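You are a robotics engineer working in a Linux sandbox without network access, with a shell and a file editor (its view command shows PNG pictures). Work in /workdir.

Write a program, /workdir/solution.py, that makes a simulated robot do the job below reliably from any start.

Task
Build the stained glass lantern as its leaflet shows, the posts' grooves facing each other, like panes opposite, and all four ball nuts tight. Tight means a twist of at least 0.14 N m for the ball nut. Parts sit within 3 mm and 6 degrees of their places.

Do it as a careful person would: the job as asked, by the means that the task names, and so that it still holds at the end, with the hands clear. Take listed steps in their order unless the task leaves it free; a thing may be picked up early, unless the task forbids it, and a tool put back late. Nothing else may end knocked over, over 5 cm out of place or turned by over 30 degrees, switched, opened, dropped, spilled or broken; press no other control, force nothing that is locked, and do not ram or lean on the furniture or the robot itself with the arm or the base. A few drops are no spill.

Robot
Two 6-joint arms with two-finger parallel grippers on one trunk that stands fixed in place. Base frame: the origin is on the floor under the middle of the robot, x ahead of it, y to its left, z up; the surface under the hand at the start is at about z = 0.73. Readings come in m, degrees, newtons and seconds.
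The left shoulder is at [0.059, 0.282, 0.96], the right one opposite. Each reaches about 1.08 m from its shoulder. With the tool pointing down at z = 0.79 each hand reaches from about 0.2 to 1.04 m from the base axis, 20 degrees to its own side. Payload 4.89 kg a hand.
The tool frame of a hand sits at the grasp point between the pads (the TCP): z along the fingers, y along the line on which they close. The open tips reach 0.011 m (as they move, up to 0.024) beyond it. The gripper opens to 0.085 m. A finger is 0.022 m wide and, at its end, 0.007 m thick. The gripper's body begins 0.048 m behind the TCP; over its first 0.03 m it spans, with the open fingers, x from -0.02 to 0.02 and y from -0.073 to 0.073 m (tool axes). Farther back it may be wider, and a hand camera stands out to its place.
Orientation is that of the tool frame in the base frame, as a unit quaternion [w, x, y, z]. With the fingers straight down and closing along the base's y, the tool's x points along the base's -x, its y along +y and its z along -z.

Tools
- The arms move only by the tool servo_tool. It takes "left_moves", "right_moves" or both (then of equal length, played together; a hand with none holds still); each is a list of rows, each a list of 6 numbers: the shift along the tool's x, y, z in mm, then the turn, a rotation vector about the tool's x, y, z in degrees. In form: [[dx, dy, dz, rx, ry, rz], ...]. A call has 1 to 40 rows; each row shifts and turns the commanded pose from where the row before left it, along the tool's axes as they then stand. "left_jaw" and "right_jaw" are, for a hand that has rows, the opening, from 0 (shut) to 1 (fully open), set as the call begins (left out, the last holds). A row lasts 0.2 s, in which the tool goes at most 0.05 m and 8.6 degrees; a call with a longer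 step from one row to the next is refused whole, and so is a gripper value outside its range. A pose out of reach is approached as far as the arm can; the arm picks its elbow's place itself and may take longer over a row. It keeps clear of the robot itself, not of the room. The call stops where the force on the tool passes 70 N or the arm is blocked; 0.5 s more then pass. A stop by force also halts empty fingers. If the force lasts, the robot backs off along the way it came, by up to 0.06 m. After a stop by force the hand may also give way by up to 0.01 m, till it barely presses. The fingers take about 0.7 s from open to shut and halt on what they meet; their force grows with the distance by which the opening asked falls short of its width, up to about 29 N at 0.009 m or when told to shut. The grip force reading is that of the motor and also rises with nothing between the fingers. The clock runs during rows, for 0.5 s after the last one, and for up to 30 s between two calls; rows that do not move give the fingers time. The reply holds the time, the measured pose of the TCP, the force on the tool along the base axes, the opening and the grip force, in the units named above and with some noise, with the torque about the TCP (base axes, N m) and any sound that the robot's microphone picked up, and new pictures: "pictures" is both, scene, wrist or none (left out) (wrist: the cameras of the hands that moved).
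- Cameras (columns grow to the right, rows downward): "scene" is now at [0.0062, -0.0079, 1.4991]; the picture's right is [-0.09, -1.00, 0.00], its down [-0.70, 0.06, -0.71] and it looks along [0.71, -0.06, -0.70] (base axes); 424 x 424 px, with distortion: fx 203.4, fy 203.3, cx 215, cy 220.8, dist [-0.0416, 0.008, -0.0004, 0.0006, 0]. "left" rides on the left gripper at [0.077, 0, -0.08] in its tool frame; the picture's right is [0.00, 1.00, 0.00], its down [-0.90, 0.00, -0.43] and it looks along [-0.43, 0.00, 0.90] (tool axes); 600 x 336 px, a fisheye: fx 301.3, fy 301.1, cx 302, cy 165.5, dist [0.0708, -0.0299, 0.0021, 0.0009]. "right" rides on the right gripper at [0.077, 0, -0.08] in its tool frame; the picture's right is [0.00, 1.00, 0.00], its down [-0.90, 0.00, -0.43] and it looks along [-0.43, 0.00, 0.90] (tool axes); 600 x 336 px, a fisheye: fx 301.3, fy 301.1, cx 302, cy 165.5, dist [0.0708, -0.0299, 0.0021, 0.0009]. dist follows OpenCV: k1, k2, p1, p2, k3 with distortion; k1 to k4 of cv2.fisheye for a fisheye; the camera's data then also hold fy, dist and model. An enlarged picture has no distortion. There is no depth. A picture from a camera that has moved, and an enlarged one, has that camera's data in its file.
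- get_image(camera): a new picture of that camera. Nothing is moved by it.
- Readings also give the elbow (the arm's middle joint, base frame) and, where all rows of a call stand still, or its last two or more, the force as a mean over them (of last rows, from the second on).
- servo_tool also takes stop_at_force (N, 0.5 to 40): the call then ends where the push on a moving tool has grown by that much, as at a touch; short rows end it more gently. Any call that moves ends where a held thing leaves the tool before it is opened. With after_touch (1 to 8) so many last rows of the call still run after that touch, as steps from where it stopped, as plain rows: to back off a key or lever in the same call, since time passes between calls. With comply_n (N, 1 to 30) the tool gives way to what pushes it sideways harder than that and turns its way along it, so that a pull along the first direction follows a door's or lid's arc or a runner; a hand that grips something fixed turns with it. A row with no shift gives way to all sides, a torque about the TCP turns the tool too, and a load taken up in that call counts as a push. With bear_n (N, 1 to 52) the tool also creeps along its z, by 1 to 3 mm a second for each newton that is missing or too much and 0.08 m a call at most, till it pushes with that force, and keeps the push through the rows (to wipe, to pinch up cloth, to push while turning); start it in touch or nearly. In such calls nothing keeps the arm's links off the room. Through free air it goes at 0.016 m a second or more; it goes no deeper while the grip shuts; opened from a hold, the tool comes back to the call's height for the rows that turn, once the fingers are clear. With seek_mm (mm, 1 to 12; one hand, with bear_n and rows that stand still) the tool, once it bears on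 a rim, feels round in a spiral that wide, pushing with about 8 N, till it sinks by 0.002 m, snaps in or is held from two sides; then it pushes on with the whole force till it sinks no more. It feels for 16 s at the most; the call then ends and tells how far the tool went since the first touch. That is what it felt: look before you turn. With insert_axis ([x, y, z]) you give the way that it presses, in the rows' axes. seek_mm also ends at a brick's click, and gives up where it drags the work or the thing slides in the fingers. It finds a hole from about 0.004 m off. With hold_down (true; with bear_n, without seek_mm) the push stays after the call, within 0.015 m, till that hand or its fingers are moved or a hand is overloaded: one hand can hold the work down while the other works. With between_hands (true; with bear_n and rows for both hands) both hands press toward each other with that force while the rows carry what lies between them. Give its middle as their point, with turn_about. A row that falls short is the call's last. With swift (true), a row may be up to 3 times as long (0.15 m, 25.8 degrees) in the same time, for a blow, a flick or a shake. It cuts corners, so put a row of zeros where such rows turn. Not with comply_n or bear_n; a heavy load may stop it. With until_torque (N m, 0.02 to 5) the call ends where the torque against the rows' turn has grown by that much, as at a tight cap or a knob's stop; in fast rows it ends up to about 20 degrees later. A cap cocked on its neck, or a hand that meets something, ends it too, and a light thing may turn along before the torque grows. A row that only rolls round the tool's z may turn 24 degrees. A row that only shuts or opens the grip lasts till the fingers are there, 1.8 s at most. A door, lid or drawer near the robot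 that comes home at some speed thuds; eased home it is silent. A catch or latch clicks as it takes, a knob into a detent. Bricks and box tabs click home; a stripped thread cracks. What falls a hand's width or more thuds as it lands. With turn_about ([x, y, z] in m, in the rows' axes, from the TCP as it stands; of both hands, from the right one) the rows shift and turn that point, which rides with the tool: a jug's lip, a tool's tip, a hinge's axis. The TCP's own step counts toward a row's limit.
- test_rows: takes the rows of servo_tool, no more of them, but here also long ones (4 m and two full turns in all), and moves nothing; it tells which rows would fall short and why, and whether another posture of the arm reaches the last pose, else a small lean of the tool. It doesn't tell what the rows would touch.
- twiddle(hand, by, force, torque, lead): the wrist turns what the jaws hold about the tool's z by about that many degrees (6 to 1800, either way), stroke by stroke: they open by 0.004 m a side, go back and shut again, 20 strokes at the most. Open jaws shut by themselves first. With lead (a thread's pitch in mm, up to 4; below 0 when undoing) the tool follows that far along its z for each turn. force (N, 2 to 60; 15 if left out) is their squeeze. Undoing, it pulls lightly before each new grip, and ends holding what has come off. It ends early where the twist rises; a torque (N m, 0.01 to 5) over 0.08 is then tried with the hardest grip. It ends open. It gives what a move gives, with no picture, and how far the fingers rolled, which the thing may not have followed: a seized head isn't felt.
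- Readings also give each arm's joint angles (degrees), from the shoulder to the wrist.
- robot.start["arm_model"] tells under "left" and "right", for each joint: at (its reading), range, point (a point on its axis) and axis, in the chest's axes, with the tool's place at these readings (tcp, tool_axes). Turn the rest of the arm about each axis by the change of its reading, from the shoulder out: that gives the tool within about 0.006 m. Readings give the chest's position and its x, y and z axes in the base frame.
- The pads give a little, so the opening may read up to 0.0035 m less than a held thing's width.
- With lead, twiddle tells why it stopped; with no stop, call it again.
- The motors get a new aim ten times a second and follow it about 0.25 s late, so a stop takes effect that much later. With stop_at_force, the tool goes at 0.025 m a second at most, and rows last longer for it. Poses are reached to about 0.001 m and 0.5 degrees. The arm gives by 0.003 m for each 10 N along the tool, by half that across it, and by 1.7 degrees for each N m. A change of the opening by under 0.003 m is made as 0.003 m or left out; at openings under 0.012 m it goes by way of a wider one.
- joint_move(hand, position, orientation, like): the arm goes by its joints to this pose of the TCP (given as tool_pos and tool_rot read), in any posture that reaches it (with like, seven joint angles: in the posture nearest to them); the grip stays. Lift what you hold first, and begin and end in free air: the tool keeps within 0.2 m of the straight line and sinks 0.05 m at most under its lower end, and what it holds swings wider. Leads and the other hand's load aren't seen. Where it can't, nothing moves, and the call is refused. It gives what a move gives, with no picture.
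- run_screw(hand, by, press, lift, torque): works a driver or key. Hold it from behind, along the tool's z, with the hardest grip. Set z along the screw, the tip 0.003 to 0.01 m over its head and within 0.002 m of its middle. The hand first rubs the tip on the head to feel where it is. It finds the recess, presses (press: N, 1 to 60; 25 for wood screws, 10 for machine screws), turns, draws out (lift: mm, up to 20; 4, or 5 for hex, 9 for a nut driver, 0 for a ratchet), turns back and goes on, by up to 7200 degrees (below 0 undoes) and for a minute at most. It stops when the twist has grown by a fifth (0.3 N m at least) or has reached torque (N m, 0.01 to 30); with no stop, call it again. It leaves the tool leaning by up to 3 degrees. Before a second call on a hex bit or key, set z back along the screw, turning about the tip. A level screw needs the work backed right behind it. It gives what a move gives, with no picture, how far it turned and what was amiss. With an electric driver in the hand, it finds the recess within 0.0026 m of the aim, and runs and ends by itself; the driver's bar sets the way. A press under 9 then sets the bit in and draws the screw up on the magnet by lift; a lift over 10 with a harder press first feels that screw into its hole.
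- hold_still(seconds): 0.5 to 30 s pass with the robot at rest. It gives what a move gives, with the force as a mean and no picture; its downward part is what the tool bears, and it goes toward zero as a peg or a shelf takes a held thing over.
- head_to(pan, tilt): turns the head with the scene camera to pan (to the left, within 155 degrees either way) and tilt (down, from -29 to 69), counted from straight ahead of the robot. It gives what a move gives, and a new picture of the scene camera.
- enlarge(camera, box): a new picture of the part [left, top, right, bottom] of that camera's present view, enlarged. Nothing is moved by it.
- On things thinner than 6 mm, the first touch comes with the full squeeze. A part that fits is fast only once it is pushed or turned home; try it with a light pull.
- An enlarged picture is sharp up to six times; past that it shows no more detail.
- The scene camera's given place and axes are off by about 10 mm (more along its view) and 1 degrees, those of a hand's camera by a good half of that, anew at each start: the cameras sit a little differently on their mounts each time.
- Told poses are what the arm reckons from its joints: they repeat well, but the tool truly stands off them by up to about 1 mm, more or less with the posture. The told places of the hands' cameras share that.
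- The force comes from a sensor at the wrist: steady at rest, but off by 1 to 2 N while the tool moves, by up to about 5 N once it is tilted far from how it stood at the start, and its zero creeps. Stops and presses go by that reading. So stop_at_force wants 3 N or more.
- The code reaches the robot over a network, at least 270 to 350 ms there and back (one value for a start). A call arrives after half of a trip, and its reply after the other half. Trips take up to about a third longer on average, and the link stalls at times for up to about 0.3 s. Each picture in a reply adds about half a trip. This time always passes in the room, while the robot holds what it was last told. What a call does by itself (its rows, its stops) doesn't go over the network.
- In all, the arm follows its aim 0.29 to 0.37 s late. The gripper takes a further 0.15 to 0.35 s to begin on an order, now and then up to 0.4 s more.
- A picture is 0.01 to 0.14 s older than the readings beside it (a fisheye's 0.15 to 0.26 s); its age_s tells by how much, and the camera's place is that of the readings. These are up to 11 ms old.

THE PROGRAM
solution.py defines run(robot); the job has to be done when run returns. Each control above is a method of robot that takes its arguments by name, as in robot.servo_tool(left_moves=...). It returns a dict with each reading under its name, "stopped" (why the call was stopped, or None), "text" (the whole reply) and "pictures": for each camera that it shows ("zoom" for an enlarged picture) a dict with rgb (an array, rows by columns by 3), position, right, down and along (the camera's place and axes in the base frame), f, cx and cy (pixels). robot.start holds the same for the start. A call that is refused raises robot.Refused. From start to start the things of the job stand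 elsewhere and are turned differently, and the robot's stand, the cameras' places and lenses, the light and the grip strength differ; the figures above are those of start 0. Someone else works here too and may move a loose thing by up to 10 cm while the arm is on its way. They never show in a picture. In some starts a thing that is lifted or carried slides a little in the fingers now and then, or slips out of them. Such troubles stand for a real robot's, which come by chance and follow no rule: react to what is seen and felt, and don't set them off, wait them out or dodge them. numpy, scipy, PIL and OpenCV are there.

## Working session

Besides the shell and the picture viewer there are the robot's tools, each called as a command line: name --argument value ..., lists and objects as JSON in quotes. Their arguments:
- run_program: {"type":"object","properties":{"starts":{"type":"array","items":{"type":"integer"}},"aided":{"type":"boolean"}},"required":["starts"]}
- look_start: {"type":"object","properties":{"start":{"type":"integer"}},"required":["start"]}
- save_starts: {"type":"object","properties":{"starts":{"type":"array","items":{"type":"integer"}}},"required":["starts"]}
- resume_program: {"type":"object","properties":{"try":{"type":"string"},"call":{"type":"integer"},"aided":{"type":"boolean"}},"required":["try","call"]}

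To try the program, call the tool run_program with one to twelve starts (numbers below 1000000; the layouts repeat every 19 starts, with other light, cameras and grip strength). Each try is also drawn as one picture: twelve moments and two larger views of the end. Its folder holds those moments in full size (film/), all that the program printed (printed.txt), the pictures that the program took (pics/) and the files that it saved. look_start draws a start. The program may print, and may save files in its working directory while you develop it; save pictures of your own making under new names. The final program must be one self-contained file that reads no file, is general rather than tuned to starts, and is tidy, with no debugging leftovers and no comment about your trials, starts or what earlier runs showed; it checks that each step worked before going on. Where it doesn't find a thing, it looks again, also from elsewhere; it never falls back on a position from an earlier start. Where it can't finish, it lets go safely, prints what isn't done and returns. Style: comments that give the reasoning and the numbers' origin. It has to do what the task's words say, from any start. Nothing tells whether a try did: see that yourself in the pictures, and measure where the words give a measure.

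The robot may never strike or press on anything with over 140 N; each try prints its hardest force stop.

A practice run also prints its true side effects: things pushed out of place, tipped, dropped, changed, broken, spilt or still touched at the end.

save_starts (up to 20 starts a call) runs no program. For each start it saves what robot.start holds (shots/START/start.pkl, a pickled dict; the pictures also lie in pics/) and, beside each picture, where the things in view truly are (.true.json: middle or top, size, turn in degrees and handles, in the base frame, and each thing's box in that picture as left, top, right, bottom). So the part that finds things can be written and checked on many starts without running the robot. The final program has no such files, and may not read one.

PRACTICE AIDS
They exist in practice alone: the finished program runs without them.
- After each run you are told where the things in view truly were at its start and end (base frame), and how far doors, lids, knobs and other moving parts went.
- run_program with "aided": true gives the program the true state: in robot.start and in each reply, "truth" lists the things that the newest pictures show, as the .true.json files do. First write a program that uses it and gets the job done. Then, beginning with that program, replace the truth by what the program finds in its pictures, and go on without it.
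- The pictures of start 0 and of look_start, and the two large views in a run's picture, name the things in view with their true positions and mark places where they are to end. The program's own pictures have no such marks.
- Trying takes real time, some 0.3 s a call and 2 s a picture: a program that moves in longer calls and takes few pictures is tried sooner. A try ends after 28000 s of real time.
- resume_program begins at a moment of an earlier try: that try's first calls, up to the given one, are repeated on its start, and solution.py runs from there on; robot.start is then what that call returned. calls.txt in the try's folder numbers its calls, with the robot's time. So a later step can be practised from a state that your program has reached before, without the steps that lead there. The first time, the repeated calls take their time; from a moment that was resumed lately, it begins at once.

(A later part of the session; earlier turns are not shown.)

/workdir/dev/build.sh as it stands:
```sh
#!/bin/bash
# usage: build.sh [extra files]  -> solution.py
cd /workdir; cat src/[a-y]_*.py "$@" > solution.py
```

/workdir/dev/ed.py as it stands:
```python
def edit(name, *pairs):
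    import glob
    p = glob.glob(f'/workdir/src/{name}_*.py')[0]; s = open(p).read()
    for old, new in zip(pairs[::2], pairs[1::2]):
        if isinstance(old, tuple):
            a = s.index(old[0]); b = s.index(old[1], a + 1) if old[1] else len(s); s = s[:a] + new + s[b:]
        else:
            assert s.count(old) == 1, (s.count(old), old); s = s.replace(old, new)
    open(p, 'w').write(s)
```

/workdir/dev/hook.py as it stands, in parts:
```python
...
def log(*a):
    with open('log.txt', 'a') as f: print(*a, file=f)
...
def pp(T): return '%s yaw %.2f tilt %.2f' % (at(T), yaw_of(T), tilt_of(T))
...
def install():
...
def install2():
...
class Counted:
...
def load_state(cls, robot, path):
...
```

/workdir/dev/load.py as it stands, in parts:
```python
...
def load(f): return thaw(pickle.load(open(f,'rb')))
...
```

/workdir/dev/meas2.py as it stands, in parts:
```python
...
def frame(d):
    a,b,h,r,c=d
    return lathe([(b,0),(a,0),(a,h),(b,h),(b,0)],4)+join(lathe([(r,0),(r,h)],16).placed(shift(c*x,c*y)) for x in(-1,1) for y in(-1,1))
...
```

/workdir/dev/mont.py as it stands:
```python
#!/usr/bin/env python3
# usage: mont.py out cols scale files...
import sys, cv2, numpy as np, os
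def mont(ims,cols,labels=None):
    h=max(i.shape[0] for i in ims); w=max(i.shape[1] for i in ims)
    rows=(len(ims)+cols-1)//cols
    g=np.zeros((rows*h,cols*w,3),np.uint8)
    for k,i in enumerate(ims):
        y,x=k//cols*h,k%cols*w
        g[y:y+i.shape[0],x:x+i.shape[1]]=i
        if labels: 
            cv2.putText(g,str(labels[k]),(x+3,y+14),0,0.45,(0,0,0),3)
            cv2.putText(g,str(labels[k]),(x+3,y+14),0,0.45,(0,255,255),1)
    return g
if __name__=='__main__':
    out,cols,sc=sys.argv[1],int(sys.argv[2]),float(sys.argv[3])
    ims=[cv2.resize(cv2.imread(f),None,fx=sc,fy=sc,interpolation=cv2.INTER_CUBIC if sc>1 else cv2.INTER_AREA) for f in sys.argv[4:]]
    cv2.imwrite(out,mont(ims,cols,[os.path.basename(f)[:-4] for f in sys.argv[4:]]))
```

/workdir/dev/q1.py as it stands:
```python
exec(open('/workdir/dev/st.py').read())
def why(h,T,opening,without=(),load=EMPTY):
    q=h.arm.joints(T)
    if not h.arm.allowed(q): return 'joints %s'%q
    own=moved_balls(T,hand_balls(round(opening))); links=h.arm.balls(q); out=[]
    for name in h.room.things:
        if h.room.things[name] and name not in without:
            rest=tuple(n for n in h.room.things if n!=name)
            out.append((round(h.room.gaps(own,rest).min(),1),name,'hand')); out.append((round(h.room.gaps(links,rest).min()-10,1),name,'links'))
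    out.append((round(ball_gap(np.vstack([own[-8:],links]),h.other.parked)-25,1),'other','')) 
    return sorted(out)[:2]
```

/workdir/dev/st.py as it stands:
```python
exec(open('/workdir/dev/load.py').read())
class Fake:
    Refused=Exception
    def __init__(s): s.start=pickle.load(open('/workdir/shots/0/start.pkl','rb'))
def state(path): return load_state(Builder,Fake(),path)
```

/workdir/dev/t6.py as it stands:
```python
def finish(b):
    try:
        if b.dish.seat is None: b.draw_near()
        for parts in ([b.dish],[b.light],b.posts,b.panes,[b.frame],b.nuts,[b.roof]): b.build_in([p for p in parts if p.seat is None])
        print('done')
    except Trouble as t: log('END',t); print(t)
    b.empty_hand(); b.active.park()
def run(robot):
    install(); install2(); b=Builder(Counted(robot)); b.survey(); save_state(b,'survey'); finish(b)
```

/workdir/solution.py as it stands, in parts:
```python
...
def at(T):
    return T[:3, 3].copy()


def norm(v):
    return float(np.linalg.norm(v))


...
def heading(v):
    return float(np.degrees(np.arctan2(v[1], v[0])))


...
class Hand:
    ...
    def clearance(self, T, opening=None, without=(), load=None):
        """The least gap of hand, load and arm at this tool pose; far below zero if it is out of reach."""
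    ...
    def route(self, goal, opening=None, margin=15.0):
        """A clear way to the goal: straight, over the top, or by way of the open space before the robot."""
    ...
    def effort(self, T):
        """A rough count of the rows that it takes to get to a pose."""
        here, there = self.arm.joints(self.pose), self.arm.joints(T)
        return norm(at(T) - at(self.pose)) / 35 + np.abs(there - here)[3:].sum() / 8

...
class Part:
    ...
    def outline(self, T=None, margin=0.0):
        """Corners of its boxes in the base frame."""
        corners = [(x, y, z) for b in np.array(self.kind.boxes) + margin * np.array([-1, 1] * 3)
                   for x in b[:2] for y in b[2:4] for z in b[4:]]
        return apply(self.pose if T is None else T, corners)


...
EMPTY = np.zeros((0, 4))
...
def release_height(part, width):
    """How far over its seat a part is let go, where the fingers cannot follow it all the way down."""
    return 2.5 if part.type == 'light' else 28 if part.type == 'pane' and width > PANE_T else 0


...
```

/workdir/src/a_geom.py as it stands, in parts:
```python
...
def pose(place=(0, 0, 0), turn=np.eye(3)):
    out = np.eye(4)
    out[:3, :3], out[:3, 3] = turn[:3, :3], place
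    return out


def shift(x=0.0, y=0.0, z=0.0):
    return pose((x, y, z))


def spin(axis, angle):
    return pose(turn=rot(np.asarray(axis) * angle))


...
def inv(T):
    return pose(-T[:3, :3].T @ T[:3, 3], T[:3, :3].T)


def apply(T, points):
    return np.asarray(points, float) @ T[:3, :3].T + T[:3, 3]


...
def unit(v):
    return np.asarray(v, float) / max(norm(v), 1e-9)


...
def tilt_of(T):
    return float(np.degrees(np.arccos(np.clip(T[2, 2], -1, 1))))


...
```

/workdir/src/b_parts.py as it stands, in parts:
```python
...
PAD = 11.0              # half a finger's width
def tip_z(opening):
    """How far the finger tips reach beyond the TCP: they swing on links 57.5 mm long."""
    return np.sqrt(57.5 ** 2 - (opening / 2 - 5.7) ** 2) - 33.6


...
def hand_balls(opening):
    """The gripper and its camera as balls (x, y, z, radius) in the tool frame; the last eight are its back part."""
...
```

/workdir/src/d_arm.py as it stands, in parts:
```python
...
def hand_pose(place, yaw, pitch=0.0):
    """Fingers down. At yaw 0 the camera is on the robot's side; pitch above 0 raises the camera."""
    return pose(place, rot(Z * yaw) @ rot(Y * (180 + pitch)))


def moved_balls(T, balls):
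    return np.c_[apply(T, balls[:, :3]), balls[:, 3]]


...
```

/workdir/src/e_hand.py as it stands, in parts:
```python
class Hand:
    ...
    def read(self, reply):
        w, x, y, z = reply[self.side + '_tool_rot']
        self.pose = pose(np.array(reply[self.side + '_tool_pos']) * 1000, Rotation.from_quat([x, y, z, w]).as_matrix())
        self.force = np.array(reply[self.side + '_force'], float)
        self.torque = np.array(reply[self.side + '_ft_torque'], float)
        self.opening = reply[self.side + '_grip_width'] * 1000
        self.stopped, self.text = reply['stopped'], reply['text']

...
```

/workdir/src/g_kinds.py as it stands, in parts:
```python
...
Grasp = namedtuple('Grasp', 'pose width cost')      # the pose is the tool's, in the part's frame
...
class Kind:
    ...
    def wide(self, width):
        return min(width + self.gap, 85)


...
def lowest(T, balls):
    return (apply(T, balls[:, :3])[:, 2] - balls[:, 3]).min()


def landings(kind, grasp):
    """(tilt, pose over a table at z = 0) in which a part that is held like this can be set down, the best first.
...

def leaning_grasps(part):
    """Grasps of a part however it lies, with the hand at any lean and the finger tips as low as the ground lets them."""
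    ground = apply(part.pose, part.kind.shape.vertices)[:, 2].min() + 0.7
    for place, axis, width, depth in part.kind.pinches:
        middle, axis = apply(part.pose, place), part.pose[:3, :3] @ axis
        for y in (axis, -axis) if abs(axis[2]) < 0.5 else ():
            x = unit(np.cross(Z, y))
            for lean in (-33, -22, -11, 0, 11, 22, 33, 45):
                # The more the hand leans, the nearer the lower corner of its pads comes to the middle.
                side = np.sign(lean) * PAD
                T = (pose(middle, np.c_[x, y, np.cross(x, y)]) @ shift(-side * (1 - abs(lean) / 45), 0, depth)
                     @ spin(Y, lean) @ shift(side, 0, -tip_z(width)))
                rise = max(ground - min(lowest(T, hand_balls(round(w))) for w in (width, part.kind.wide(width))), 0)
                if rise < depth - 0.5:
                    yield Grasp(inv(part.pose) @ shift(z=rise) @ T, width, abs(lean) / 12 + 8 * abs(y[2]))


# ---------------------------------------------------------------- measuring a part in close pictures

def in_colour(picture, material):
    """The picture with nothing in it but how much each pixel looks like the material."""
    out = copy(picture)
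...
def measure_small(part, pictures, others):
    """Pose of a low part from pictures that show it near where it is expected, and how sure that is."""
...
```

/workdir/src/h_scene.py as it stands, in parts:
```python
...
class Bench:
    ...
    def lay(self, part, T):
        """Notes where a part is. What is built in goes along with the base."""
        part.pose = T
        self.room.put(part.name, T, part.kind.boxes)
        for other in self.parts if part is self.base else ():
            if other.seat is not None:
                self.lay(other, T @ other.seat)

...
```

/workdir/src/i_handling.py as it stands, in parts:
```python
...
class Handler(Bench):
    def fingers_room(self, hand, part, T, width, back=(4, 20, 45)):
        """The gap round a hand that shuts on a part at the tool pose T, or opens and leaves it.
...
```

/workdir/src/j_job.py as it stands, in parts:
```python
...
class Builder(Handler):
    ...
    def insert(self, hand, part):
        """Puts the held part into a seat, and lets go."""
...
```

View /workdir/runs/016_start0/film.png

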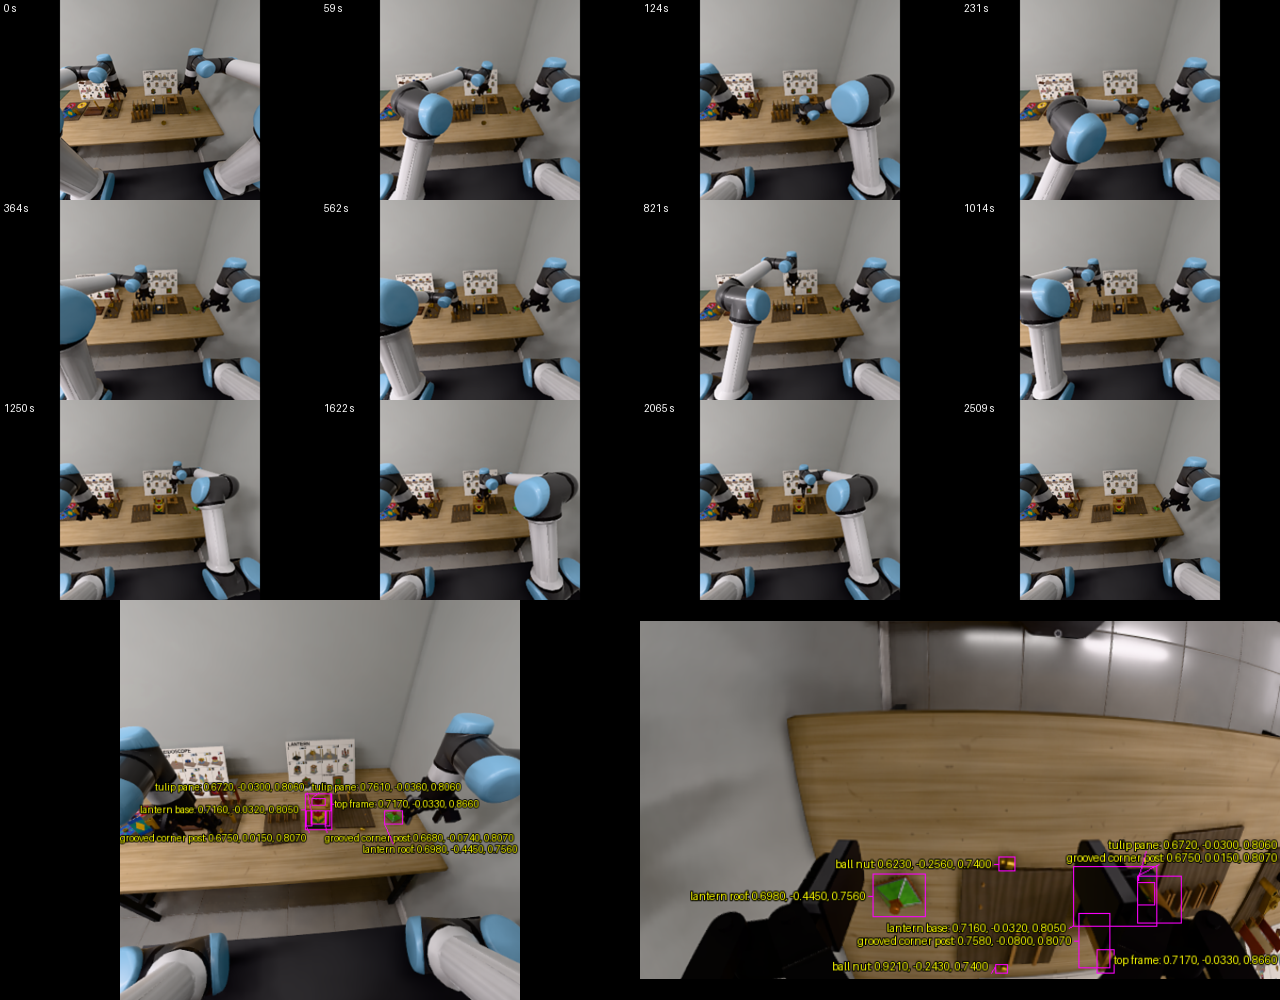

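```bash
cd /workdir; python3 - <<'E'
import sys; sys.path.insert(0,'/workdir/dev')
from ed import edit
edit('g', ("def leaning_grasps","# ---------------------------------------------------------------- measuring"),
'''def leaning_grasps(part):
    """Grasps of a part however it lies, with the hand at any lean. The finger tips go as low as the ground
    lets them or, at a cost, stay higher to clear a board's edge."""
    ground = apply(part.pose, part.kind.shape.vertices)[:, 2].min() + 0.7
    for place, axis, width, depth in part.kind.pinches:
        middle, axis = apply(part.pose, place), part.pose[:3, :3] @ axis
        for y in (axis, -axis) if abs(axis[2]) < 0.5 else ():
            x = unit(np.cross(Z, y))
            for lean in (-33, -22, -11, 0, 11, 22, 33, 45):
                # The more the hand leans, the nearer the lower corner of its pads comes to the middle.
                side, down = np.sign(lean) * PAD, np.cross(x, y)
                T = (pose(middle, np.c_[x, y, down]) @ shift(-side * (1 - abs(lean) / 45), 0, depth)
                     @ spin(Y, lean) @ shift(side, 0, -tip_z(width)))
                rise = max(ground - min(lowest(T, hand_balls(round(w))) for w in (width, part.kind.wide(width))), 0) / -down[2]
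                for back in [rise] + [depth - left for left in (3, 1) if depth - left > rise + 1]:
                    if back < depth - 0.5:
                        yield Grasp(inv(part.pose) @ shift(*-back * down) @ T, width,
                                    abs(lean) / 12 + 8 * abs(y[2]) + 3 * max(back - depth + 4, 0))


''')
E
cat > dev/q2.py <<'E'
exec(open('/workdir/dev/q1.py').read())
b=state('runs/016_start0/state/nut2.pkl'); h=b.right
p=b.nuts[2]
fs=sorted(glob.glob('runs/016_start0/data/*m_nut3.pkl')); part,pics,oth=load(fs[0]); T,q=measure_small(part,pics,oth); b.lay(p,T); print(pp(T))
h.pose=hand_pose((800,-250,950),0); b.left.parked=moved_balls(b.left.parking,hand_balls(85))
out=[]
for g in leaning_grasps(p):
    l=next(landings(p.kind,g),(None,))[0]; T=p.pose@g.pose; r=b.fingers_room(h,p,T,g.width)
    out.append((r,'%d tilt %d yz %.2f cost %.1f land %s r %.1f %s'%(g.width,tilt_of(T),T[2,1],g.cost,l,r,str(why(h,T@shift(z=-4),p.kind.wide(g.width),(p.name,))).replace('np.float64',''))))
print(len(out))
for o in sorted(out)[::-1][:14]: print(o[1])
E
python3 dev/q2.py | cut -c1-150
```

```text
[ 927.96 -233.43  738.88] yaw -34.90 tilt 89.91
240
20 tilt 157 yz 0.12 cost 11.8 land 8 r 4.2 [((4.7), 'leaflet 0', 'hand'), ((5.8), 'tray', 'hand')]
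25 tilt 168 yz -0.00 cost 9.9 land 90 r 3.0 [((4.2), 'tray', 'hand'), ((13.2), 'table', 'hand')]
25 tilt 157 yz 0.00 cost 10.8 land 90 r 2.9 [((4.1), 'tray', 'hand'), ((9.4), 'leaflet 0', 'hand')]
25 tilt 157 yz -0.00 cost 10.8 land 90 r 2.9 [((4.1), 'tray', 'hand'), ((13.1), 'table', 'hand')]
25 tilt 179 yz -0.00 cost 9.0 land 90 r 2.8 [((4.1), 'tray', 'hand'), ((9.6), 'leaflet 0', 'hand')]
25 tilt 146 yz 0.00 cost 11.8 land 90 r 2.7 [((3.7), 'tray', 'hand'), ((12.7), 'table', 'hand')]
25 tilt 146 yz -0.00 cost 11.8 land 90 r 2.7 [((3.7), 'tray', 'hand'), ((12.7), 'table', 'hand')]
20 tilt 157 yz 0.12 cost 5.8 land 8 r 2.2 [((3.8), 'tray', 'hand'), ((4.0), 'leaflet 0', 'hand')]
20 tilt 168 yz 0.05 cost 10.4 land 32 r 2.0 [((2.6), 'tray', 'hand'), ((3.3), 'leaflet 0', 'hand')]
20 tilt 168 yz -0.05 cost 10.4 land 16 r 2.0 [((2.6), 'tray', 'hand'), ((8.9), 'leaflet 0', 'hand')]
20 tilt 157 yz 0.05 cost 11.3 land 24 r 2.0 [((2.5), 'tray', 'hand'), ((11.5), 'table', 'hand')]
20 tilt 157 yz -0.05 cost 11.3 land 8 r 2.0 [((2.5), 'tray', 'hand'), ((11.5), 'table', 'hand')]
20 tilt 176 yz -0.05 cost 9.4 land 24 r 1.9 [((2.1), 'leaflet 0', 'hand'), ((2.5), 'tray', 'hand')]
20 tilt 146 yz 0.05 cost 12.2 land 16 r 1.7 [((2.1), 'tray', 'hand'), ((11.2), 'table', 'hand')]
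```

```bash
cd /workdir; cat > dev/res.sh <<'E'
#!/bin/bash
# usage: res.sh run_folder state_tag [extra code]  -> builds a resuming solution.py, prints the call number
cd /workdir
{ sed '/^def run/,$d' dev/t6.py; echo "def run(robot):"; echo "    install(); install2(); b=load_state(Builder,Counted(robot),'/workdir/runs/$1/state/$2.pkl')"; [ -n "$3" ] && echo "    $3"; echo "    finish(b)"; } > dev/_res.py
dev/build.sh dev/hook.py dev/_res.py
python3 -c "import pickle; print('call', pickle.load(open('runs/$1/state/$2.pkl','rb'))['calls'])"
E
chmod +x dev/res.sh; dev/res.sh 016_start0 nut2
```

```text
call 928
```

resume_program --try "016_start0" --call 928

```text
start 0: the program ran to its end; ended at 2692 s after 125 calls; force stops 0; side effects: none; picture: runs/017_start0/film.png
truly, at the start (base frame, m): lantern base middle [0.717, -0.031, 0.805], turned -94.0 degrees; candle dish middle [0.539, -0.066, 0.736], turned 128.0 degrees; tea light middle [0.866, 0.027, 0.738], turned -75.0 degrees; grooved corner post middle [0.602, 0.22, 0.795], turned -177.0 degrees; grooved corner post middle [0.604, 0.176, 0.795], turned 93.0 degrees; grooved corner post middle [0.607, 0.132, 0.795], turned -87.0 degrees; grooved corner post middle [0.609, 0.088, 0.795], turned 93.0 degrees; tulip pane middle [0.732, 0.229, 0.794], turned -177.0 degrees; diamond pane middle [0.739, 0.097, 0.794], turned -177.0 degrees; tulip pane middle [0.734, 0.185, 0.794], turned -177.0 degrees; diamond pane middle [0.736, 0.141, 0.794], turned -177.0 degrees; top frame middle [0.84, -0.194, 0.756], turned 87.0 degrees; lantern roof middle [0.698, -0.445, 0.756], turned -158.0 degrees; ball nut middle [0.623, -0.256, 0.74], turned 161.0 degrees; ball nut middle [0.921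, -0.243, 0.74], turned -114.0 degrees; ball nut middle [0.921, -0.089, 0.74], turned -9.0 degrees
truly, at the end (base frame, m): lantern base middle [0.716, -0.032, 0.805], turned -94.0 degrees; candle dish middle [0.716, -0.032, 0.758], turned 123.0 degrees; tea light middle [0.717, -0.033, 0.763], turned -36.0 degrees; grooved corner post middle [0.764, 0.01, 0.807], turned 176.0 degrees; grooved corner post middle [0.668, -0.074, 0.807], turned -5.0 degrees; grooved corner post middle [0.674, 0.015, 0.807], turned -94.0 degrees; grooved corner post middle [0.758, -0.08, 0.807], turned 87.0 degrees; tulip pane middle [0.761, -0.035, 0.806], turned 86.0 degrees; diamond pane middle [0.72, 0.012, 0.806], turned 176.0 degrees; tulip pane middle [0.672, -0.03, 0.806], turned 86.0 degrees; diamond pane middle [0.714, -0.077, 0.806], turned 176.0 degrees; top frame middle [0.717, -0.033, 0.866], turned 86.0 degrees; lantern roof middle [0.698, -0.445, 0.756], turned -158.0 degrees; ball nut middle [0.674, 0.016, 0.882], turned 31.0 degrees; ball nut middle [0.921, -0.243, 0.74], turned -114.0 degrees; ball nut middle [0.668, -0.074, 0.882], turned 121.0 degrees
nut 3: the fingers met something at the nut 3
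nut 3: the fingers met something at the nut 3
nut 3: the fingers met something at the nut 3
nut 3: the fingers met something at the nut 3
nut 3: the fingers met something at the nut 3
nut 3: the fingers met something at the nut 3
nut 3: the fingers met something at the nut 3
the nut 3 could not be built in
```

```bash
cd /workdir; grep -v -e '^ lantern' -e '^ held' runs/017_start0/log.txt | cut -c1-150 | head -34; grep -n -i -B1 -A3 'stop' runs/017_start0/calls.txt | head; python3 dev/mont.py view/a.png 3 0.6 $(ls runs/017_start0/ov/*f_nut3.jpg | head -2) $(ls runs/017_start0/ov/*_nut3.jpg | head -1)
```

```text
##### nut 3
measure nut 3 [ 928.1  -233.24  739.45] yaw -35.45 tilt 92.60 q 0.72 moved [4.1  6.76 4.45] 0.2s
 follow nut 3 q 0.76 [-0.54  0.5  -0.21] [0.   0.02 0.19]
!! close_on the fingers met something at the nut 3
TROUBLE nut 3 the fingers met something at the nut 3 [ 916.5 -259.8  803.4] yaw -126.13 tilt 157.38
##### nut 3
measure nut 3 [ 927.66 -233.51  739.33] yaw -36.11 tilt 90.35 q 0.71 moved [-0.44 -0.26 -0.12] 0.2s
 follow nut 3 q 0.71 [-0.37 -0.38 -0.18] [-0.02  0.03 -0.26]
!! close_on the fingers met something at the nut 3
TROUBLE nut 3 the fingers met something at the nut 3 [ 906.8 -265.8  800.1] yaw -127.61 tilt 147.24
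##### nut 4
measure nut 4 [ 625.97 -245.19  739.5 ] yaw -16.07 tilt 89.22 q 0.82 moved [1.97 6.81 4.5 ] 0.2s
 follow nut 4 q 0.76 [-0.16 -0.06 -0.06] [-0.01  0.01  0.19]
 close_on #962 nut 4 tool [ 618.9 -253.1  759.8] yaw -104.14 tilt 163.99 held [-0.21  0.    1.19] F [-0.4 -1.1  3.9] T [  60. -180.   50.] open 19.5 
 lower #969 [431.7  -62.3  733.84] yaw -21.36 tilt 24.13 tool [441.41 -50.05 753.56] yaw -130.39 tilt 126.77
measure nut 4 [433.26 -60.45 730.45] yaw -1.44 tilt 2.86 q 0.85 moved [3.68 4.33 0.66] 0.2s
 follow nut 4 q 0.93 [-0.13  0.22  0.08] [-0.19  0.05 -0.17]
 close_on #978 nut 4 tool [432.3 -59.9 756.4] yaw 138.24 tilt 177.32 held [0.13 0.   0.14] F [-0.6 -0.5  0.7] T [ 20. -70.  20.] open 19.5 
 aim #987 [ 0.11  0.18 16.63] [-0.21 -0.11 -0.14] F [-0.7 -0.3 -0.6] T [  10. -100.   30.] open 19.5 
 sink #989 to 4.0 [-0.53  0.12  5.92] [-0.16  0.11 -0.14] F [-3.4  1.1 -0.7] T [10. 40. 30.] open 19.5 STOP
 roll 79.13381071649071
 twiddle 5.2 149 ['fingers rolled: 970.0', 'strokes: 6']
 twiddle 3.9 148 ['fingers rolled: 900.0', 'strokes: 6']
 twiddle 3.3 63 ['fingers rolled: 316.0', 'strokes: 4', 'stopped: the twist at the wrist rose to the torque asked for']
 follow nut 4 q 0.77 [-0.65  0.31  0.34] [-0.9  -1.28 -0.28]
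 sits nut 4 q 0.77 [-0.7   0.14  0.33] [-0.56 -1.46 -0.28]
== state nut 4 call 996
##### nut 3
measure nut 3 [ 927.76 -233.28  739.74] yaw -35.06 tilt 92.14 q 0.74 moved [0.1  0.22 0.41] 0.2s
 follow nut 3 q 0.73 [-0.56  0.69 -0.14] [0.02 0.01 0.03]
!! close_on the fingers met something at the nut 3
TROUBLE nut 3 the fingers met something at the nut 3 [ 911.9 -256.2  803.9] yaw -123.89 tilt 157.63
##### nut 3
measure nut 3 [ 927.95 -233.63  739.27] yaw -35.91 tilt 89.55 q 0.72 moved [ 0.19 -0.34 -0.47] 0.2s
```

View /workdir/view/a.png

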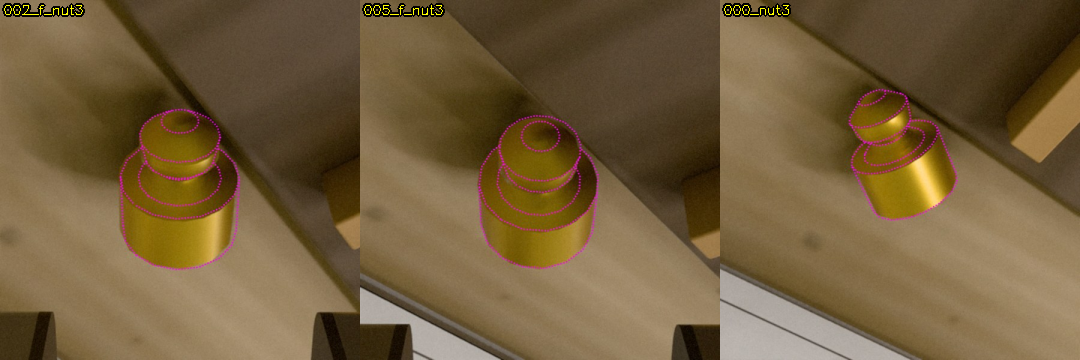

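```bash
cd /workdir; python3 - <<'E'
import sys; sys.path.insert(0,'/workdir/dev')
from ed import edit
edit('g', "Grasp = namedtuple('Grasp', 'pose width cost')      # the pose is the tool's, in the part's frame",
"""# The pose is the tool's, in the part's frame. Fingers that stop short of it by spare still get a hold.
Grasp = namedtuple('Grasp', 'pose width cost spare', defaults=(0, 4))""",
"heading(axis) + turn), width, 0)","heading(axis) + turn), width)",
"3 * max(back - depth + 4, 0))","3 * max(back - depth + 4, 0), min(depth - back + 0.5, 5))",
"        self.held = None        # its pose","        self.missed = []        # tool poses at which the fingers did not get hold of it\n        self.held = None        # its pose")
edit('i', ("    def fingers_room","    def close_on"),
'''    def fingers_room(self, hand, part, T, grasp):
        """The gap round a hand that shuts on a part at the tool pose T, or opens and leaves it.
        It is taken a little way back, as the finger tips are meant to come close to what lies under them."""
        gaps = [hand.clearance(T @ shift(z=-min(grasp.spare, 4)), grasp.width, (part.name,), EMPTY)]
        for back in (min(grasp.spare, 4), 20, 45):
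            if gaps[-1] > 0:
                gaps.append(hand.clearance(T @ shift(z=-back), part.kind.wide(grasp.width), (part.name,), EMPTY))
        return min(gaps)

    def choose_grasp(self, hand, part, grasps):
        """The best of these grasps, or None. Room of up to 4 mm counts most, then a short way."""
        scored = []
        for grasp in grasps:
            T, wide = part.pose @ grasp.pose, part.kind.wide(grasp.width)
            gap = self.fingers_room(hand, part, T, grasp)
            if gap > 1.5 and hand.clearance(shift(z=40) @ T, grasp.width, (part.name,)) > 1.5:
                beside = hand.clearance(T, wide, (part.name, 'table', 'tray', 'rack'))
                tried = sum(norm(at(T) - at(M)) < 12 and abs(T[:3, 1] @ M[:3, 1]) > 0.992 for M in part.missed)
                scored.append((grasp.cost + 12 * tried - 2 * min(gap, 4) - 0.3 * min(beside, 12) + hand.effort(T) / 25,
                               len(scored), grasp))
        for _, _, grasp in sorted(scored)[:8]:
            if hand.route(part.pose @ grasp.pose @ shift(z=-45), part.kind.wide(grasp.width)):
                return grasp
        return None

''',
"""        if hand.stopped and short > 2:
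""","""        log(' short', '%.1f' % short, grasp[1:], hand.stopped is not None)
        part.missed.append(goal)
        if hand.stopped and short > grasp.spare:
""",
"        part.width = grasp.width\n","        part.width, part.missed = grasp.width, []\n",
"Grasp(inv(part.held), part.width, 0)","part.grasp()",
"self.fingers_room(hand, part, T, part.width) > 3","self.fingers_room(hand, part, T, grasp) > 3")
edit('g', "    def outline(self","    def grasp(self):\n        return Grasp(inv(self.held), self.width)\n\n    def outline(self")
edit('j', """min(gap, self.fingers_room(hand, part, shift(z=release_height(part, grasp.width)) @ T,
                                                              grasp.width, (4, 25)))""","min(gap, self.fingers_room(hand, part, shift(z=release_height(part, grasp.width)) @ T, grasp))",
"        grasp = Grasp(inv(part.held), part.width, 0)\n","        grasp = part.grasp()\n",
"seat, Grasp(inv(part.held), part.width, 0)) < 0","seat, part.grasp()) < 0")
E
dev/build.sh dev/hook.py dev/t6.py; python3 -c "import solution"; python3 -m pyflakes solution.py 2>/dev/null | head
```

```text
(no output)
```

run_program --starts '[19,22,24,27,29,30,33,35]'

```text
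start 19: the program ran to its end; ended at 2467 s after 914 calls; force stops 0; side effects: none; picture: runs/018_start19/film.png
truly, at the start (base frame, m): lantern base middle [0.717, -0.031, 0.805], turned -94.0 degrees; candle dish middle [0.539, -0.066, 0.736], turned 128.0 degrees; tea light middle [0.866, 0.027, 0.738], turned -75.0 degrees; grooved corner post middle [0.602, 0.22, 0.795], turned -177.0 degrees; grooved corner post middle [0.604, 0.176, 0.795], turned 93.0 degrees; grooved corner post middle [0.607, 0.132, 0.795], turned -87.0 degrees; grooved corner post middle [0.609, 0.088, 0.795], turned 93.0 degrees; tulip pane middle [0.732, 0.229, 0.794], turned -177.0 degrees; diamond pane middle [0.739, 0.097, 0.794], turned -177.0 degrees; tulip pane middle [0.734, 0.185, 0.794], turned -177.0 degrees; diamond pane middle [0.736, 0.141, 0.794], turned -177.0 degrees; top frame middle [0.84, -0.194, 0.756], turned 87.0 degrees; lantern roof middle [0.698, -0.445, 0.756], turned -158.0 degrees; ball nut middle [0.623, -0.256, 0.74], turned 161.0 degrees; ball nut middle [0.921, -0.243, 0.74], turned -114.0 degrees; ball nut middle [0.921, -0.089, 0.74], turned -9.0 degrees
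truly, at the end (base frame, m): lantern base middle [0.716, -0.032, 0.805], turned -95.0 degrees; candle dish middle [0.716, -0.031, 0.758], turned 168.0 degrees; grooved corner post middle [0.764, 0.009, 0.807], turned 176.0 degrees; grooved corner post middle [0.757, -0.08, 0.807], turned 85.0 degrees; grooved corner post middle [0.674, 0.017, 0.807], turned -95.0 degrees; grooved corner post middle [0.667, -0.073, 0.807], turned -5.0 degrees; tulip pane middle [0.72, 0.013, 0.806], turned 175.0 degrees; diamond pane middle [0.67, -0.027, 0.806], turned -94.0 degrees; tulip pane middle [0.713, -0.076, 0.806], turned 175.0 degrees; diamond pane middle [0.761, -0.036, 0.806], turned -95.0 degrees; top frame middle [0.716, -0.031, 0.866], turned 85.0 degrees; lantern roof middle [0.698, -0.445, 0.756], turned -158.0 degrees; ball nut middle [0.757, -0.08, 0.882], turned -57.0 degrees; ball nut middle [0.921, -0.243, 0.74], turned -114.0 degrees; ball nut middle [0.674, 0.017, 0.882], turned -173.0 degrees; ball nut middle [0.667, -0.073, 0.882], turned -86.0 degrees
post 2: it slipped out of the fingers
post 3: it slipped out of the fingers
nut 4: the fingers met something at the nut 4
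nut 4: neither hand can get at the nut 4
nut 4: the fingers met something at the nut 4
nut 4: the fingers met something at the nut 4
nut 4: the fingers met something at the nut 4
nut 4: neither hand can get at the nut 4
nut 4: the fingers met something at the nut 4
the nut 4 could not be built in

start 22: the program ran to its end; ended at 141 s after 62 calls; force stops 0; side effects: none; picture: runs/018_start22/film.png
truly, at the start (base frame, m): lantern base middle [0.84, -0.022, 0.805], turned -94.0 degrees; candle dish middle [0.721, -0.311, 0.742], turned -134.0 degrees; tea light middle [0.813, -0.131, 0.745], turned -114.0 degrees; grooved corner post middle [0.722, 0.287, 0.795], turned 177.0 degrees; grooved corner post middle [0.719, 0.243, 0.795], turned 87.0 degrees; grooved corner post middle [0.717, 0.199, 0.795], turned -93.0 degrees; grooved corner post middle [0.714, 0.155, 0.795], turned 87.0 degrees; tulip pane middle [0.852, 0.282, 0.794], turned 177.0 degrees; diamond pane middle [0.844, 0.15, 0.794], turned 177.0 degrees; tulip pane middle [0.849, 0.238, 0.794], turned 177.0 degrees; diamond pane middle [0.847, 0.194, 0.794], turned 177.0 degrees; top frame middle [0.933, -0.207, 0.756], turned 90.0 degrees; lantern roof middle [0.758, -0.434, 0.756], turned 36.0 degrees; ball nut middle [0.954, -0.403, 0.74], turned -17.0 degrees; ball nut middle [0.968, -0.364, 0.74], turned -101.0 degrees; ball nut middle [0.949, -0.031, 0.74], turned 77.0 degrees
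truly, at the end (base frame, m): lantern base middle [0.84, -0.022, 0.805], turned -94.0 degrees; candle dish middle [0.721, -0.311, 0.742], turned -134.0 degrees; tea light middle [0.813, -0.131, 0.745], turned -114.0 degrees; grooved corner post middle [0.722, 0.287, 0.795], turned 177.0 degrees; grooved corner post middle [0.719, 0.243, 0.795], turned 87.0 degrees; grooved corner post middle [0.717, 0.199, 0.795], turned -93.0 degrees; grooved corner post middle [0.714, 0.155, 0.795], turned 87.0 degrees; tulip pane middle [0.852, 0.282, 0.794], turned 177.0 degrees; diamond pane middle [0.844, 0.15, 0.794], turned 177.0 degrees; tulip pane middle [0.849, 0.238, 0.794], turned 177.0 degrees; diamond pane middle [0.847, 0.194, 0.794], turned 177.0 degrees; top frame middle [0.933, -0.207, 0.756], turned 90.0 degrees; lantern roof middle [0.758, -0.434, 0.756], turned 36.0 degrees; ball nut middle [0.954, -0.403, 0.74], turned -17.0 degrees; ball nut middle [0.968, -0.364, 0.74], turned -101.0 degrees; ball nut middle [0.949, -0.031, 0.74], turned 77.0 degrees
the fingers missed the base

start 24: the program ran to its end; ended at 2379 s after 876 calls; force stops 0; side effects: none; picture: runs/018_start24/film.png
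truly, at the start (base frame, m): lantern base middle [0.679, -0.02, 0.805], turned -3.0 degrees; candle dish middle [0.43, -0.273, 0.736], turned 29.0 degrees; tea light middle [0.682, -0.16, 0.748], turned -56.0 degrees; grooved corner post middle [0.649, 0.239, 0.795], turned -175.0 degrees; grooved corner post middle [0.653, 0.195, 0.795], turned 95.0 degrees; grooved corner post middle [0.657, 0.151, 0.795], turned -85.0 degrees; grooved corner post middle [0.661, 0.107, 0.795], turned 95.0 degrees; tulip pane middle [0.778, 0.253, 0.794], turned -175.0 degrees; diamond pane middle [0.79, 0.121, 0.794], turned -175.0 degrees; tulip pane middle [0.782, 0.209, 0.794], turned -175.0 degrees; diamond pane middle [0.786, 0.165, 0.794], turned -175.0 degrees; top frame middle [0.783, -0.207, 0.756], turned 90.0 degrees; lantern roof middle [0.833, -0.011, 0.756], turned -164.0 degrees; ball nut middle [0.829, -0.365, 0.74], turned 119.0 degrees; ball nut middle [0.541, -0.128, 0.74], turned -171.0 degrees; ball nut middle [0.873, -0.141, 0.74], turned 14.0 degrees
truly, at the end (base frame, m): lantern base middle [0.679, -0.02, 0.805], turned -4.0 degrees; candle dish middle [0.679, -0.021, 0.758], turned 71.0 degrees; tea light middle [0.678, -0.021, 0.763], turned -16.0 degrees; grooved corner post middle [0.727, 0.022, 0.807], turned 177.0 degrees; grooved corner post middle [0.721, -0.068, 0.807], turned 82.0 degrees; grooved corner post middle [0.637, 0.027, 0.807], turned -93.0 degrees; grooved corner post middle [0.631, -0.062, 0.807], turned -6.0 degrees; tulip pane middle [0.683, 0.025, 0.806], turned 176.0 degrees; diamond pane middle [0.635, -0.018, 0.806], turned 86.0 degrees; tulip pane middle [0.675, -0.065, 0.806], turned 177.0 degrees; diamond pane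 middle [0.725, -0.024, 0.806], turned -93.0 degrees; top frame middle [0.68, -0.021, 0.866], turned 87.0 degrees; lantern roof middle [0.68, -0.021, 0.89], turned 177.0 degrees; ball nut middle [0.637, 0.027, 0.882], turned -78.0 degrees; ball nut middle [0.727, 0.022, 0.882], turned 55.0 degrees; ball nut middle [0.631, -0.063, 0.882], turned -130.0 degrees
frame: it slipped out of the fingers
done

start 27: the program ran to its end; ended at 111 s after 50 calls; force stops 0; side effects: none; picture: runs/018_start27/film.png
truly, at the start (base frame, m): lantern base middle [0.833, -0.019, 0.805], turned 82.0 degrees; candle dish middle [0.68, -0.08, 0.736], turned 140.0 degrees; tea light middle [0.866, -0.343, 0.748], turned -62.0 degrees; grooved corner post middle [0.691, 0.268, 0.795], turned -175.0 degrees; grooved corner post middle [0.695, 0.224, 0.795], turned 95.0 degrees; grooved corner post middle [0.699, 0.18, 0.795], turned -85.0 degrees; grooved corner post middle [0.702, 0.136, 0.795], turned 95.0 degrees; tulip pane middle [0.821, 0.28, 0.794], turned -175.0 degrees; diamond pane middle [0.832, 0.149, 0.794], turned -175.0 degrees; tulip pane middle [0.824, 0.236, 0.794], turned -175.0 degrees; diamond pane middle [0.828, 0.192, 0.794], turned -175.0 degrees; top frame middle [0.851, -0.206, 0.756], turned 92.0 degrees; lantern roof middle [0.519, -0.313, 0.756], turned 41.0 degrees; ball nut middle [0.753, -0.189, 0.75], turned -172.0 degrees; ball nut middle [0.69, 0.016, 0.74], turned -155.0 degrees; ball nut middle [0.571, -0.072, 0.74], turned -102.0 degrees
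truly, at the end (base frame, m): lantern base middle [0.833, -0.019, 0.805], turned 82.0 degrees; candle dish middle [0.68, -0.08, 0.736], turned 140.0 degrees; tea light middle [0.866, -0.343, 0.748], turned -62.0 degrees; grooved corner post middle [0.691, 0.268, 0.795], turned -175.0 degrees; grooved corner post middle [0.695, 0.224, 0.795], turned 95.0 degrees; grooved corner post middle [0.699, 0.18, 0.795], turned -85.0 degrees; grooved corner post middle [0.702, 0.136, 0.795], turned 95.0 degrees; tulip pane middle [0.821, 0.28, 0.794], turned -175.0 degrees; diamond pane middle [0.832, 0.149, 0.794], turned -175.0 degrees; tulip pane middle [0.824, 0.236, 0.794], turned -175.0 degrees; diamond pane middle [0.828, 0.192, 0.794], turned -175.0 degrees; top frame middle [0.851, -0.206, 0.756], turned 92.0 degrees; lantern roof middle [0.519, -0.313, 0.756], turned 41.0 degrees; ball nut middle [0.753, -0.189, 0.75], turned -172.0 degrees; ball nut middle [0.69, 0.016, 0.74], turned -155.0 degrees; ball nut middle [0.571, -0.072, 0.74], turned -102.0 degrees
the base cannot be brought within reach

start 29: the program ran to its end; ended at 1318 s after 604 calls; force stops 0; side effects: none; picture: runs/018_start29/film.png
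truly, at the start (base frame, m): lantern base middle [0.704, -0.019, 0.805], turned 91.0 degrees; candle dish middle [0.706, -0.263, 0.746], turned -79.0 degrees; tea light middle [0.563, -0.003, 0.738], turned -172.0 degrees; grooved corner post middle [0.614, 0.273, 0.795], turned 175.0 degrees; grooved corner post middle [0.61, 0.229, 0.795], turned 85.0 degrees; grooved corner post middle [0.606, 0.186, 0.795], turned -95.0 degrees; grooved corner post middle [0.602, 0.142, 0.795], turned 85.0 degrees; tulip pane middle [0.744, 0.264, 0.794], turned 175.0 degrees; diamond pane middle [0.732, 0.132, 0.794], turned 175.0 degrees; tulip pane middle [0.74, 0.22, 0.794], turned 175.0 degrees; diamond pane middle [0.736, 0.176, 0.794], turned 175.0 degrees; top frame middle [0.834, -0.179, 0.756], turned 91.0 degrees; lantern roof middle [0.663, -0.393, 0.756], turned -6.0 degrees; ball nut middle [0.603, -0.278, 0.74], turned 178.0 degrees; ball nut middle [0.896, -0.293, 0.75], turned -72.0 degrees; ball nut middle [0.568, -0.116, 0.74], turned -178.0 degrees
truly, at the end (base frame, m): lantern base middle [0.704, -0.019, 0.805], turned 92.0 degrees; candle dish middle [0.704, -0.019, 0.758], turned -74.0 degrees; tea light middle [0.704, -0.019, 0.763], turned -170.0 degrees; grooved corner post middle [0.748, 0.027, 0.807], turned -179.0 degrees; grooved corner post middle [0.751, -0.063, 0.807], turned 92.0 degrees; grooved corner post middle [0.658, 0.024, 0.807], turned -89.0 degrees; grooved corner post middle [0.661, -0.066, 0.807], turned 1.0 degrees; tulip pane middle [0.703, 0.025, 0.806], turned -178.0 degrees; diamond pane middle [0.479, 0.108, 0.732], turned 141.0 degrees; tulip pane middle [0.706, -0.065, 0.806], turned -178.0 degrees; diamond pane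 middle [0.748, -0.018, 0.806], turned 92.0 degrees; top frame middle [0.834, -0.179, 0.756], turned 91.0 degrees; lantern roof middle [0.663, -0.393, 0.756], turned -6.0 degrees; ball nut middle [0.603, -0.278, 0.74], turned 178.0 degrees; ball nut middle [0.899, -0.291, 0.75], turned 28.0 degrees; ball nut middle [0.568, -0.116, 0.74], turned -178.0 degrees
dish: it slipped out of the fingers
post 3: the post 3 sticks on its way down
pane 4: it slipped out of the fingers
pane 4: the left hand has no clear way
pane 4: the pane 4 was not recognised
pane 4: the pane 4 was not recognised
pane 4: the pane 4 was not recognised
pane 4: the pane 4 was not recognised
pane 4: the pane 4 is no longer where it was
the pane 4 could not be built in

start 30: the program ran to its end; ended at 2558 s after 951 calls; force stops 0; side effects: none; picture: runs/018_start30/film.png
truly, at the start (base frame, m): lantern base middle [0.786, -0.005, 0.805], turned -91.0 degrees; candle dish middle [0.654, -0.196, 0.746], turned -143.0 degrees; tea light middle [0.546, -0.154, 0.738], turned 151.0 degrees; grooved corner post middle [0.661, 0.26, 0.795], turned 175.0 degrees; grooved corner post middle [0.657, 0.216, 0.795], turned 85.0 degrees; grooved corner post middle [0.653, 0.173, 0.795], turned -95.0 degrees; grooved corner post middle [0.65, 0.129, 0.795], turned 85.0 degrees; tulip pane middle [0.79, 0.251, 0.794], turned 175.0 degrees; diamond pane middle [0.779, 0.12, 0.794], turned 175.0 degrees; tulip pane middle [0.787, 0.207, 0.794], turned 175.0 degrees; diamond pane middle [0.783, 0.163, 0.794], turned 175.0 degrees; top frame middle [0.837, -0.195, 0.756], turned 89.0 degrees; lantern roof middle [0.592, -0.019, 0.756], turned -61.0 degrees; ball nut middle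 [0.82, -0.37, 0.74], turned 28.0 degrees; ball nut middle [0.884, -0.358, 0.742], turned -104.0 degrees; ball nut middle [0.614, -0.307, 0.74], turned 152.0 degrees
truly, at the end (base frame, m): lantern base middle [0.757, -0.004, 0.805], turned -91.0 degrees; candle dish middle [0.757, -0.005, 0.758], turned -144.0 degrees; tea light middle [0.757, -0.005, 0.763], turned 151.0 degrees; grooved corner post middle [0.803, 0.039, 0.807], turned 177.0 degrees; grooved corner post middle [0.711, -0.048, 0.807], turned 1.0 degrees; grooved corner post middle [0.713, 0.042, 0.807], turned -91.0 degrees; grooved corner post middle [0.801, -0.05, 0.807], turned 89.0 degrees; tulip pane middle [0.759, 0.04, 0.806], turned 178.0 degrees; diamond pane middle [0.712, -0.003, 0.806], turned 88.0 degrees; tulip pane middle [0.757, -0.048, 0.806], turned 179.0 degrees; diamond pane middle [0.802, -0.005, 0.806], turned 88.0 degrees; top frame middle [0.757, -0.004, 0.866], turned 88.0 degrees; lantern roof middle [0.757, -0.004, 0.89], turned -91.0 degrees; ball nut middle [0.801, -0.051, 0.882], turned -125.0 degrees; ball nut middle [0.711, -0.048, 0.882], turned -96.0 degrees; ball nut middle [0.713, 0.042, 0.882], turned -67.0 degrees
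nut 1: the nut 1 is no longer where it was
done

start 33: the program ran to its end; ended at 3135 s after 1451 calls; force stops 0; side effects: none; picture: runs/018_start33/film.png
truly, at the start (base frame, m): lantern base middle [0.623, -0.115, 0.805], turned -86.0 degrees; candle dish middle [0.466, -0.173, 0.736], turned -80.0 degrees; tea light middle [0.409, -0.388, 0.738], turned 152.0 degrees; grooved corner post middle [0.441, 0.142, 0.795], turned 180.0 degrees; grooved corner post middle [0.441, 0.098, 0.795], turned 90.0 degrees; grooved corner post middle [0.441, 0.054, 0.795], turned -90.0 degrees; grooved corner post middle [0.441, 0.01, 0.795], turned 90.0 degrees; tulip pane middle [0.571, 0.144, 0.794], turned 180.0 degrees; diamond pane middle [0.571, 0.012, 0.794], turned 180.0 degrees; tulip pane middle [0.571, 0.1, 0.794], turned 180.0 degrees; diamond pane middle [0.571, 0.056, 0.794], turned 180.0 degrees; top frame middle [0.692, -0.313, 0.756], turned 88.0 degrees; lantern roof middle [0.382, -0.287, 0.756], turned -176.0 degrees; ball nut middle [0.577, -0.49, 0.74], turned 39.0 degrees; ball nut middle [0.752, -0.17, 0.74], turned 67.0 degrees; ball nut middle [0.468, -0.43, 0.74], turned -74.0 degrees
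truly, at the end (base frame, m): lantern base middle [0.658, -0.145, 0.805], turned -70.0 degrees; candle dish middle [0.657, -0.144, 0.758], turned -107.0 degrees; grooved corner post middle [0.684, -0.087, 0.807], turned -160.0 degrees; grooved corner post middle [0.715, -0.172, 0.807], turned 110.0 degrees; grooved corner post middle [0.6, -0.118, 0.807], turned -71.0 degrees; grooved corner post middle [0.63, -0.203, 0.807], turned 20.0 degrees; tulip pane middle [0.643, -0.103, 0.806], turned -160.0 degrees; diamond pane middle [0.7, -0.129, 0.806], turned -70.0 degrees; tulip pane middle [0.674, -0.187, 0.806], turned -160.0 degrees; diamond pane middle [0.616, -0.161, 0.806], turned 110.0 degrees; top frame middle [0.658, -0.145, 0.866], turned 110.0 degrees; lantern roof middle [0.382, -0.287, 0.756], turned -176.0 degrees; ball nut middle [0.715, -0.172, 0.888], turned -120.0 degrees; ball nut middle [0.757, -0.172, 0.74], turned -30.0 degrees; pillar nut middle [0.511, 0.365, 0.754], turned 90.0 degrees; short collar middle [0.511, 0.318, 0.745], turned 90.0 degrees
nut 2: the fingers are empty
nut 2: the nut 2 was not recognised
nut 3: neither hand can get at the nut 3
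nut 3: neither hand can get at the nut 3
nut 4: the fingers are empty
nut 4: the right hand has no clear way
nut 2: the nut 2 was not recognised
nut 2: the right hand has no clear way
nut 3: neither hand can get at the nut 3
nut 3: neither hand can get at the nut 3
nut 4: it slipped out of the fingers
nut 4: the nut 4 was not recognised
nut 2: the nut 2 was not recognised
nut 2: the nut 2 was not recognised
nut 3: the nut 3 was not recognised
nut 3: the nut 3 was not recognised
nut 4: the nut 4 was not recognised
nut 4: the nut 4 was not recognised
nut 2: the nut 2 was not recognised
the nut 2 could not be built in

start 35: the program ran to its end; ended at 2887 s after 1301 calls; force stops 1, the hardest at 78 N; side effects: lan nut3 on the floor; picture: runs/018_start35/film.png
truly, at the start (base frame, m): lantern base middle [0.516, -0.033, 0.805], turned 165.0 degrees; candle dish middle [0.683, -0.416, 0.736], turned 141.0 degrees; tea light middle [0.575, -0.285, 0.748], turned -42.0 degrees; grooved corner post middle [0.602, 0.309, 0.795], turned 159.0 degrees; grooved corner post middle [0.586, 0.268, 0.795], turned 69.0 degrees; grooved corner post middle [0.57, 0.227, 0.795], turned -111.0 degrees; grooved corner post middle [0.554, 0.186, 0.795], turned 69.0 degrees; tulip pane middle [0.724, 0.264, 0.794], turned 159.0 degrees; diamond pane middle [0.676, 0.141, 0.794], turned 159.0 degrees; tulip pane middle [0.708, 0.223, 0.794], turned 159.0 degrees; diamond pane middle [0.692, 0.182, 0.794], turned 159.0 degrees; top frame middle [0.733, -0.207, 0.756], turned 90.0 degrees; lantern roof middle [0.533, -0.411, 0.756], turned 163.0 degrees; ball nut middle [0.698, -0.101, 0.74], turned -77.0 degrees; ball nut middle [0.763, -0.095, 0.74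], turned -49.0 degrees; ball nut middle [0.471, -0.206, 0.74], turned -142.0 degrees
truly, at the end (base frame, m): lantern base middle [0.515, -0.033, 0.805], turned 166.0 degrees; candle dish middle [0.516, -0.032, 0.758], turned 174.0 degrees; tea light middle [0.516, -0.031, 0.763], turned -42.0 degrees; grooved corner post middle [0.57, 0.0, 0.807], turned 164.0 degrees; grooved corner post middle [0.547, -0.087, 0.807], turned 77.0 degrees; grooved corner post middle [0.482, 0.022, 0.807], turned -105.0 degrees; grooved corner post middle [0.46, -0.065, 0.807], turned -14.0 degrees; tulip pane middle [0.559, -0.044, 0.806], turned 76.0 degrees; diamond pane middle [0.503, -0.077, 0.806], turned -14.0 degrees; tulip pane middle [0.472, -0.021, 0.806], turned 75.0 degrees; diamond pane middle [0.526, 0.011, 0.806], turned -14.0 degrees; top frame middle [0.514, -0.032, 0.866], turned 76.0 degrees; lantern roof middle [0.533, -0.411, 0.756], turned 163.0 degrees; ball nut middle [0.51, -0.06, 0.766], turned -64.0 degrees; ball nut middle [0.57, 0.0, 0.882], turned -88.0 degrees; ball nut middle [0.483, 0.022, 0.882], turned 22.0 degrees
nut 2: the nut 2 is not seen in its seat
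nut 2: the right hand has no clear way
nut 3: neither hand can get at the nut 3
nut 3: neither hand can get at the nut 3
nut 2: the right hand has no clear way
nut 2: the right hand has no clear way
nut 3: the nut 3 does not go in
nut 3: the right hand has no clear way
nut 2: the right hand has no clear way
nut 2: the right hand has no clear way
nut 3: the right hand has no clear way
nut 3: the right hand has no clear way
nut 2: the right hand has no clear way
the nut 2 could not be built in
```

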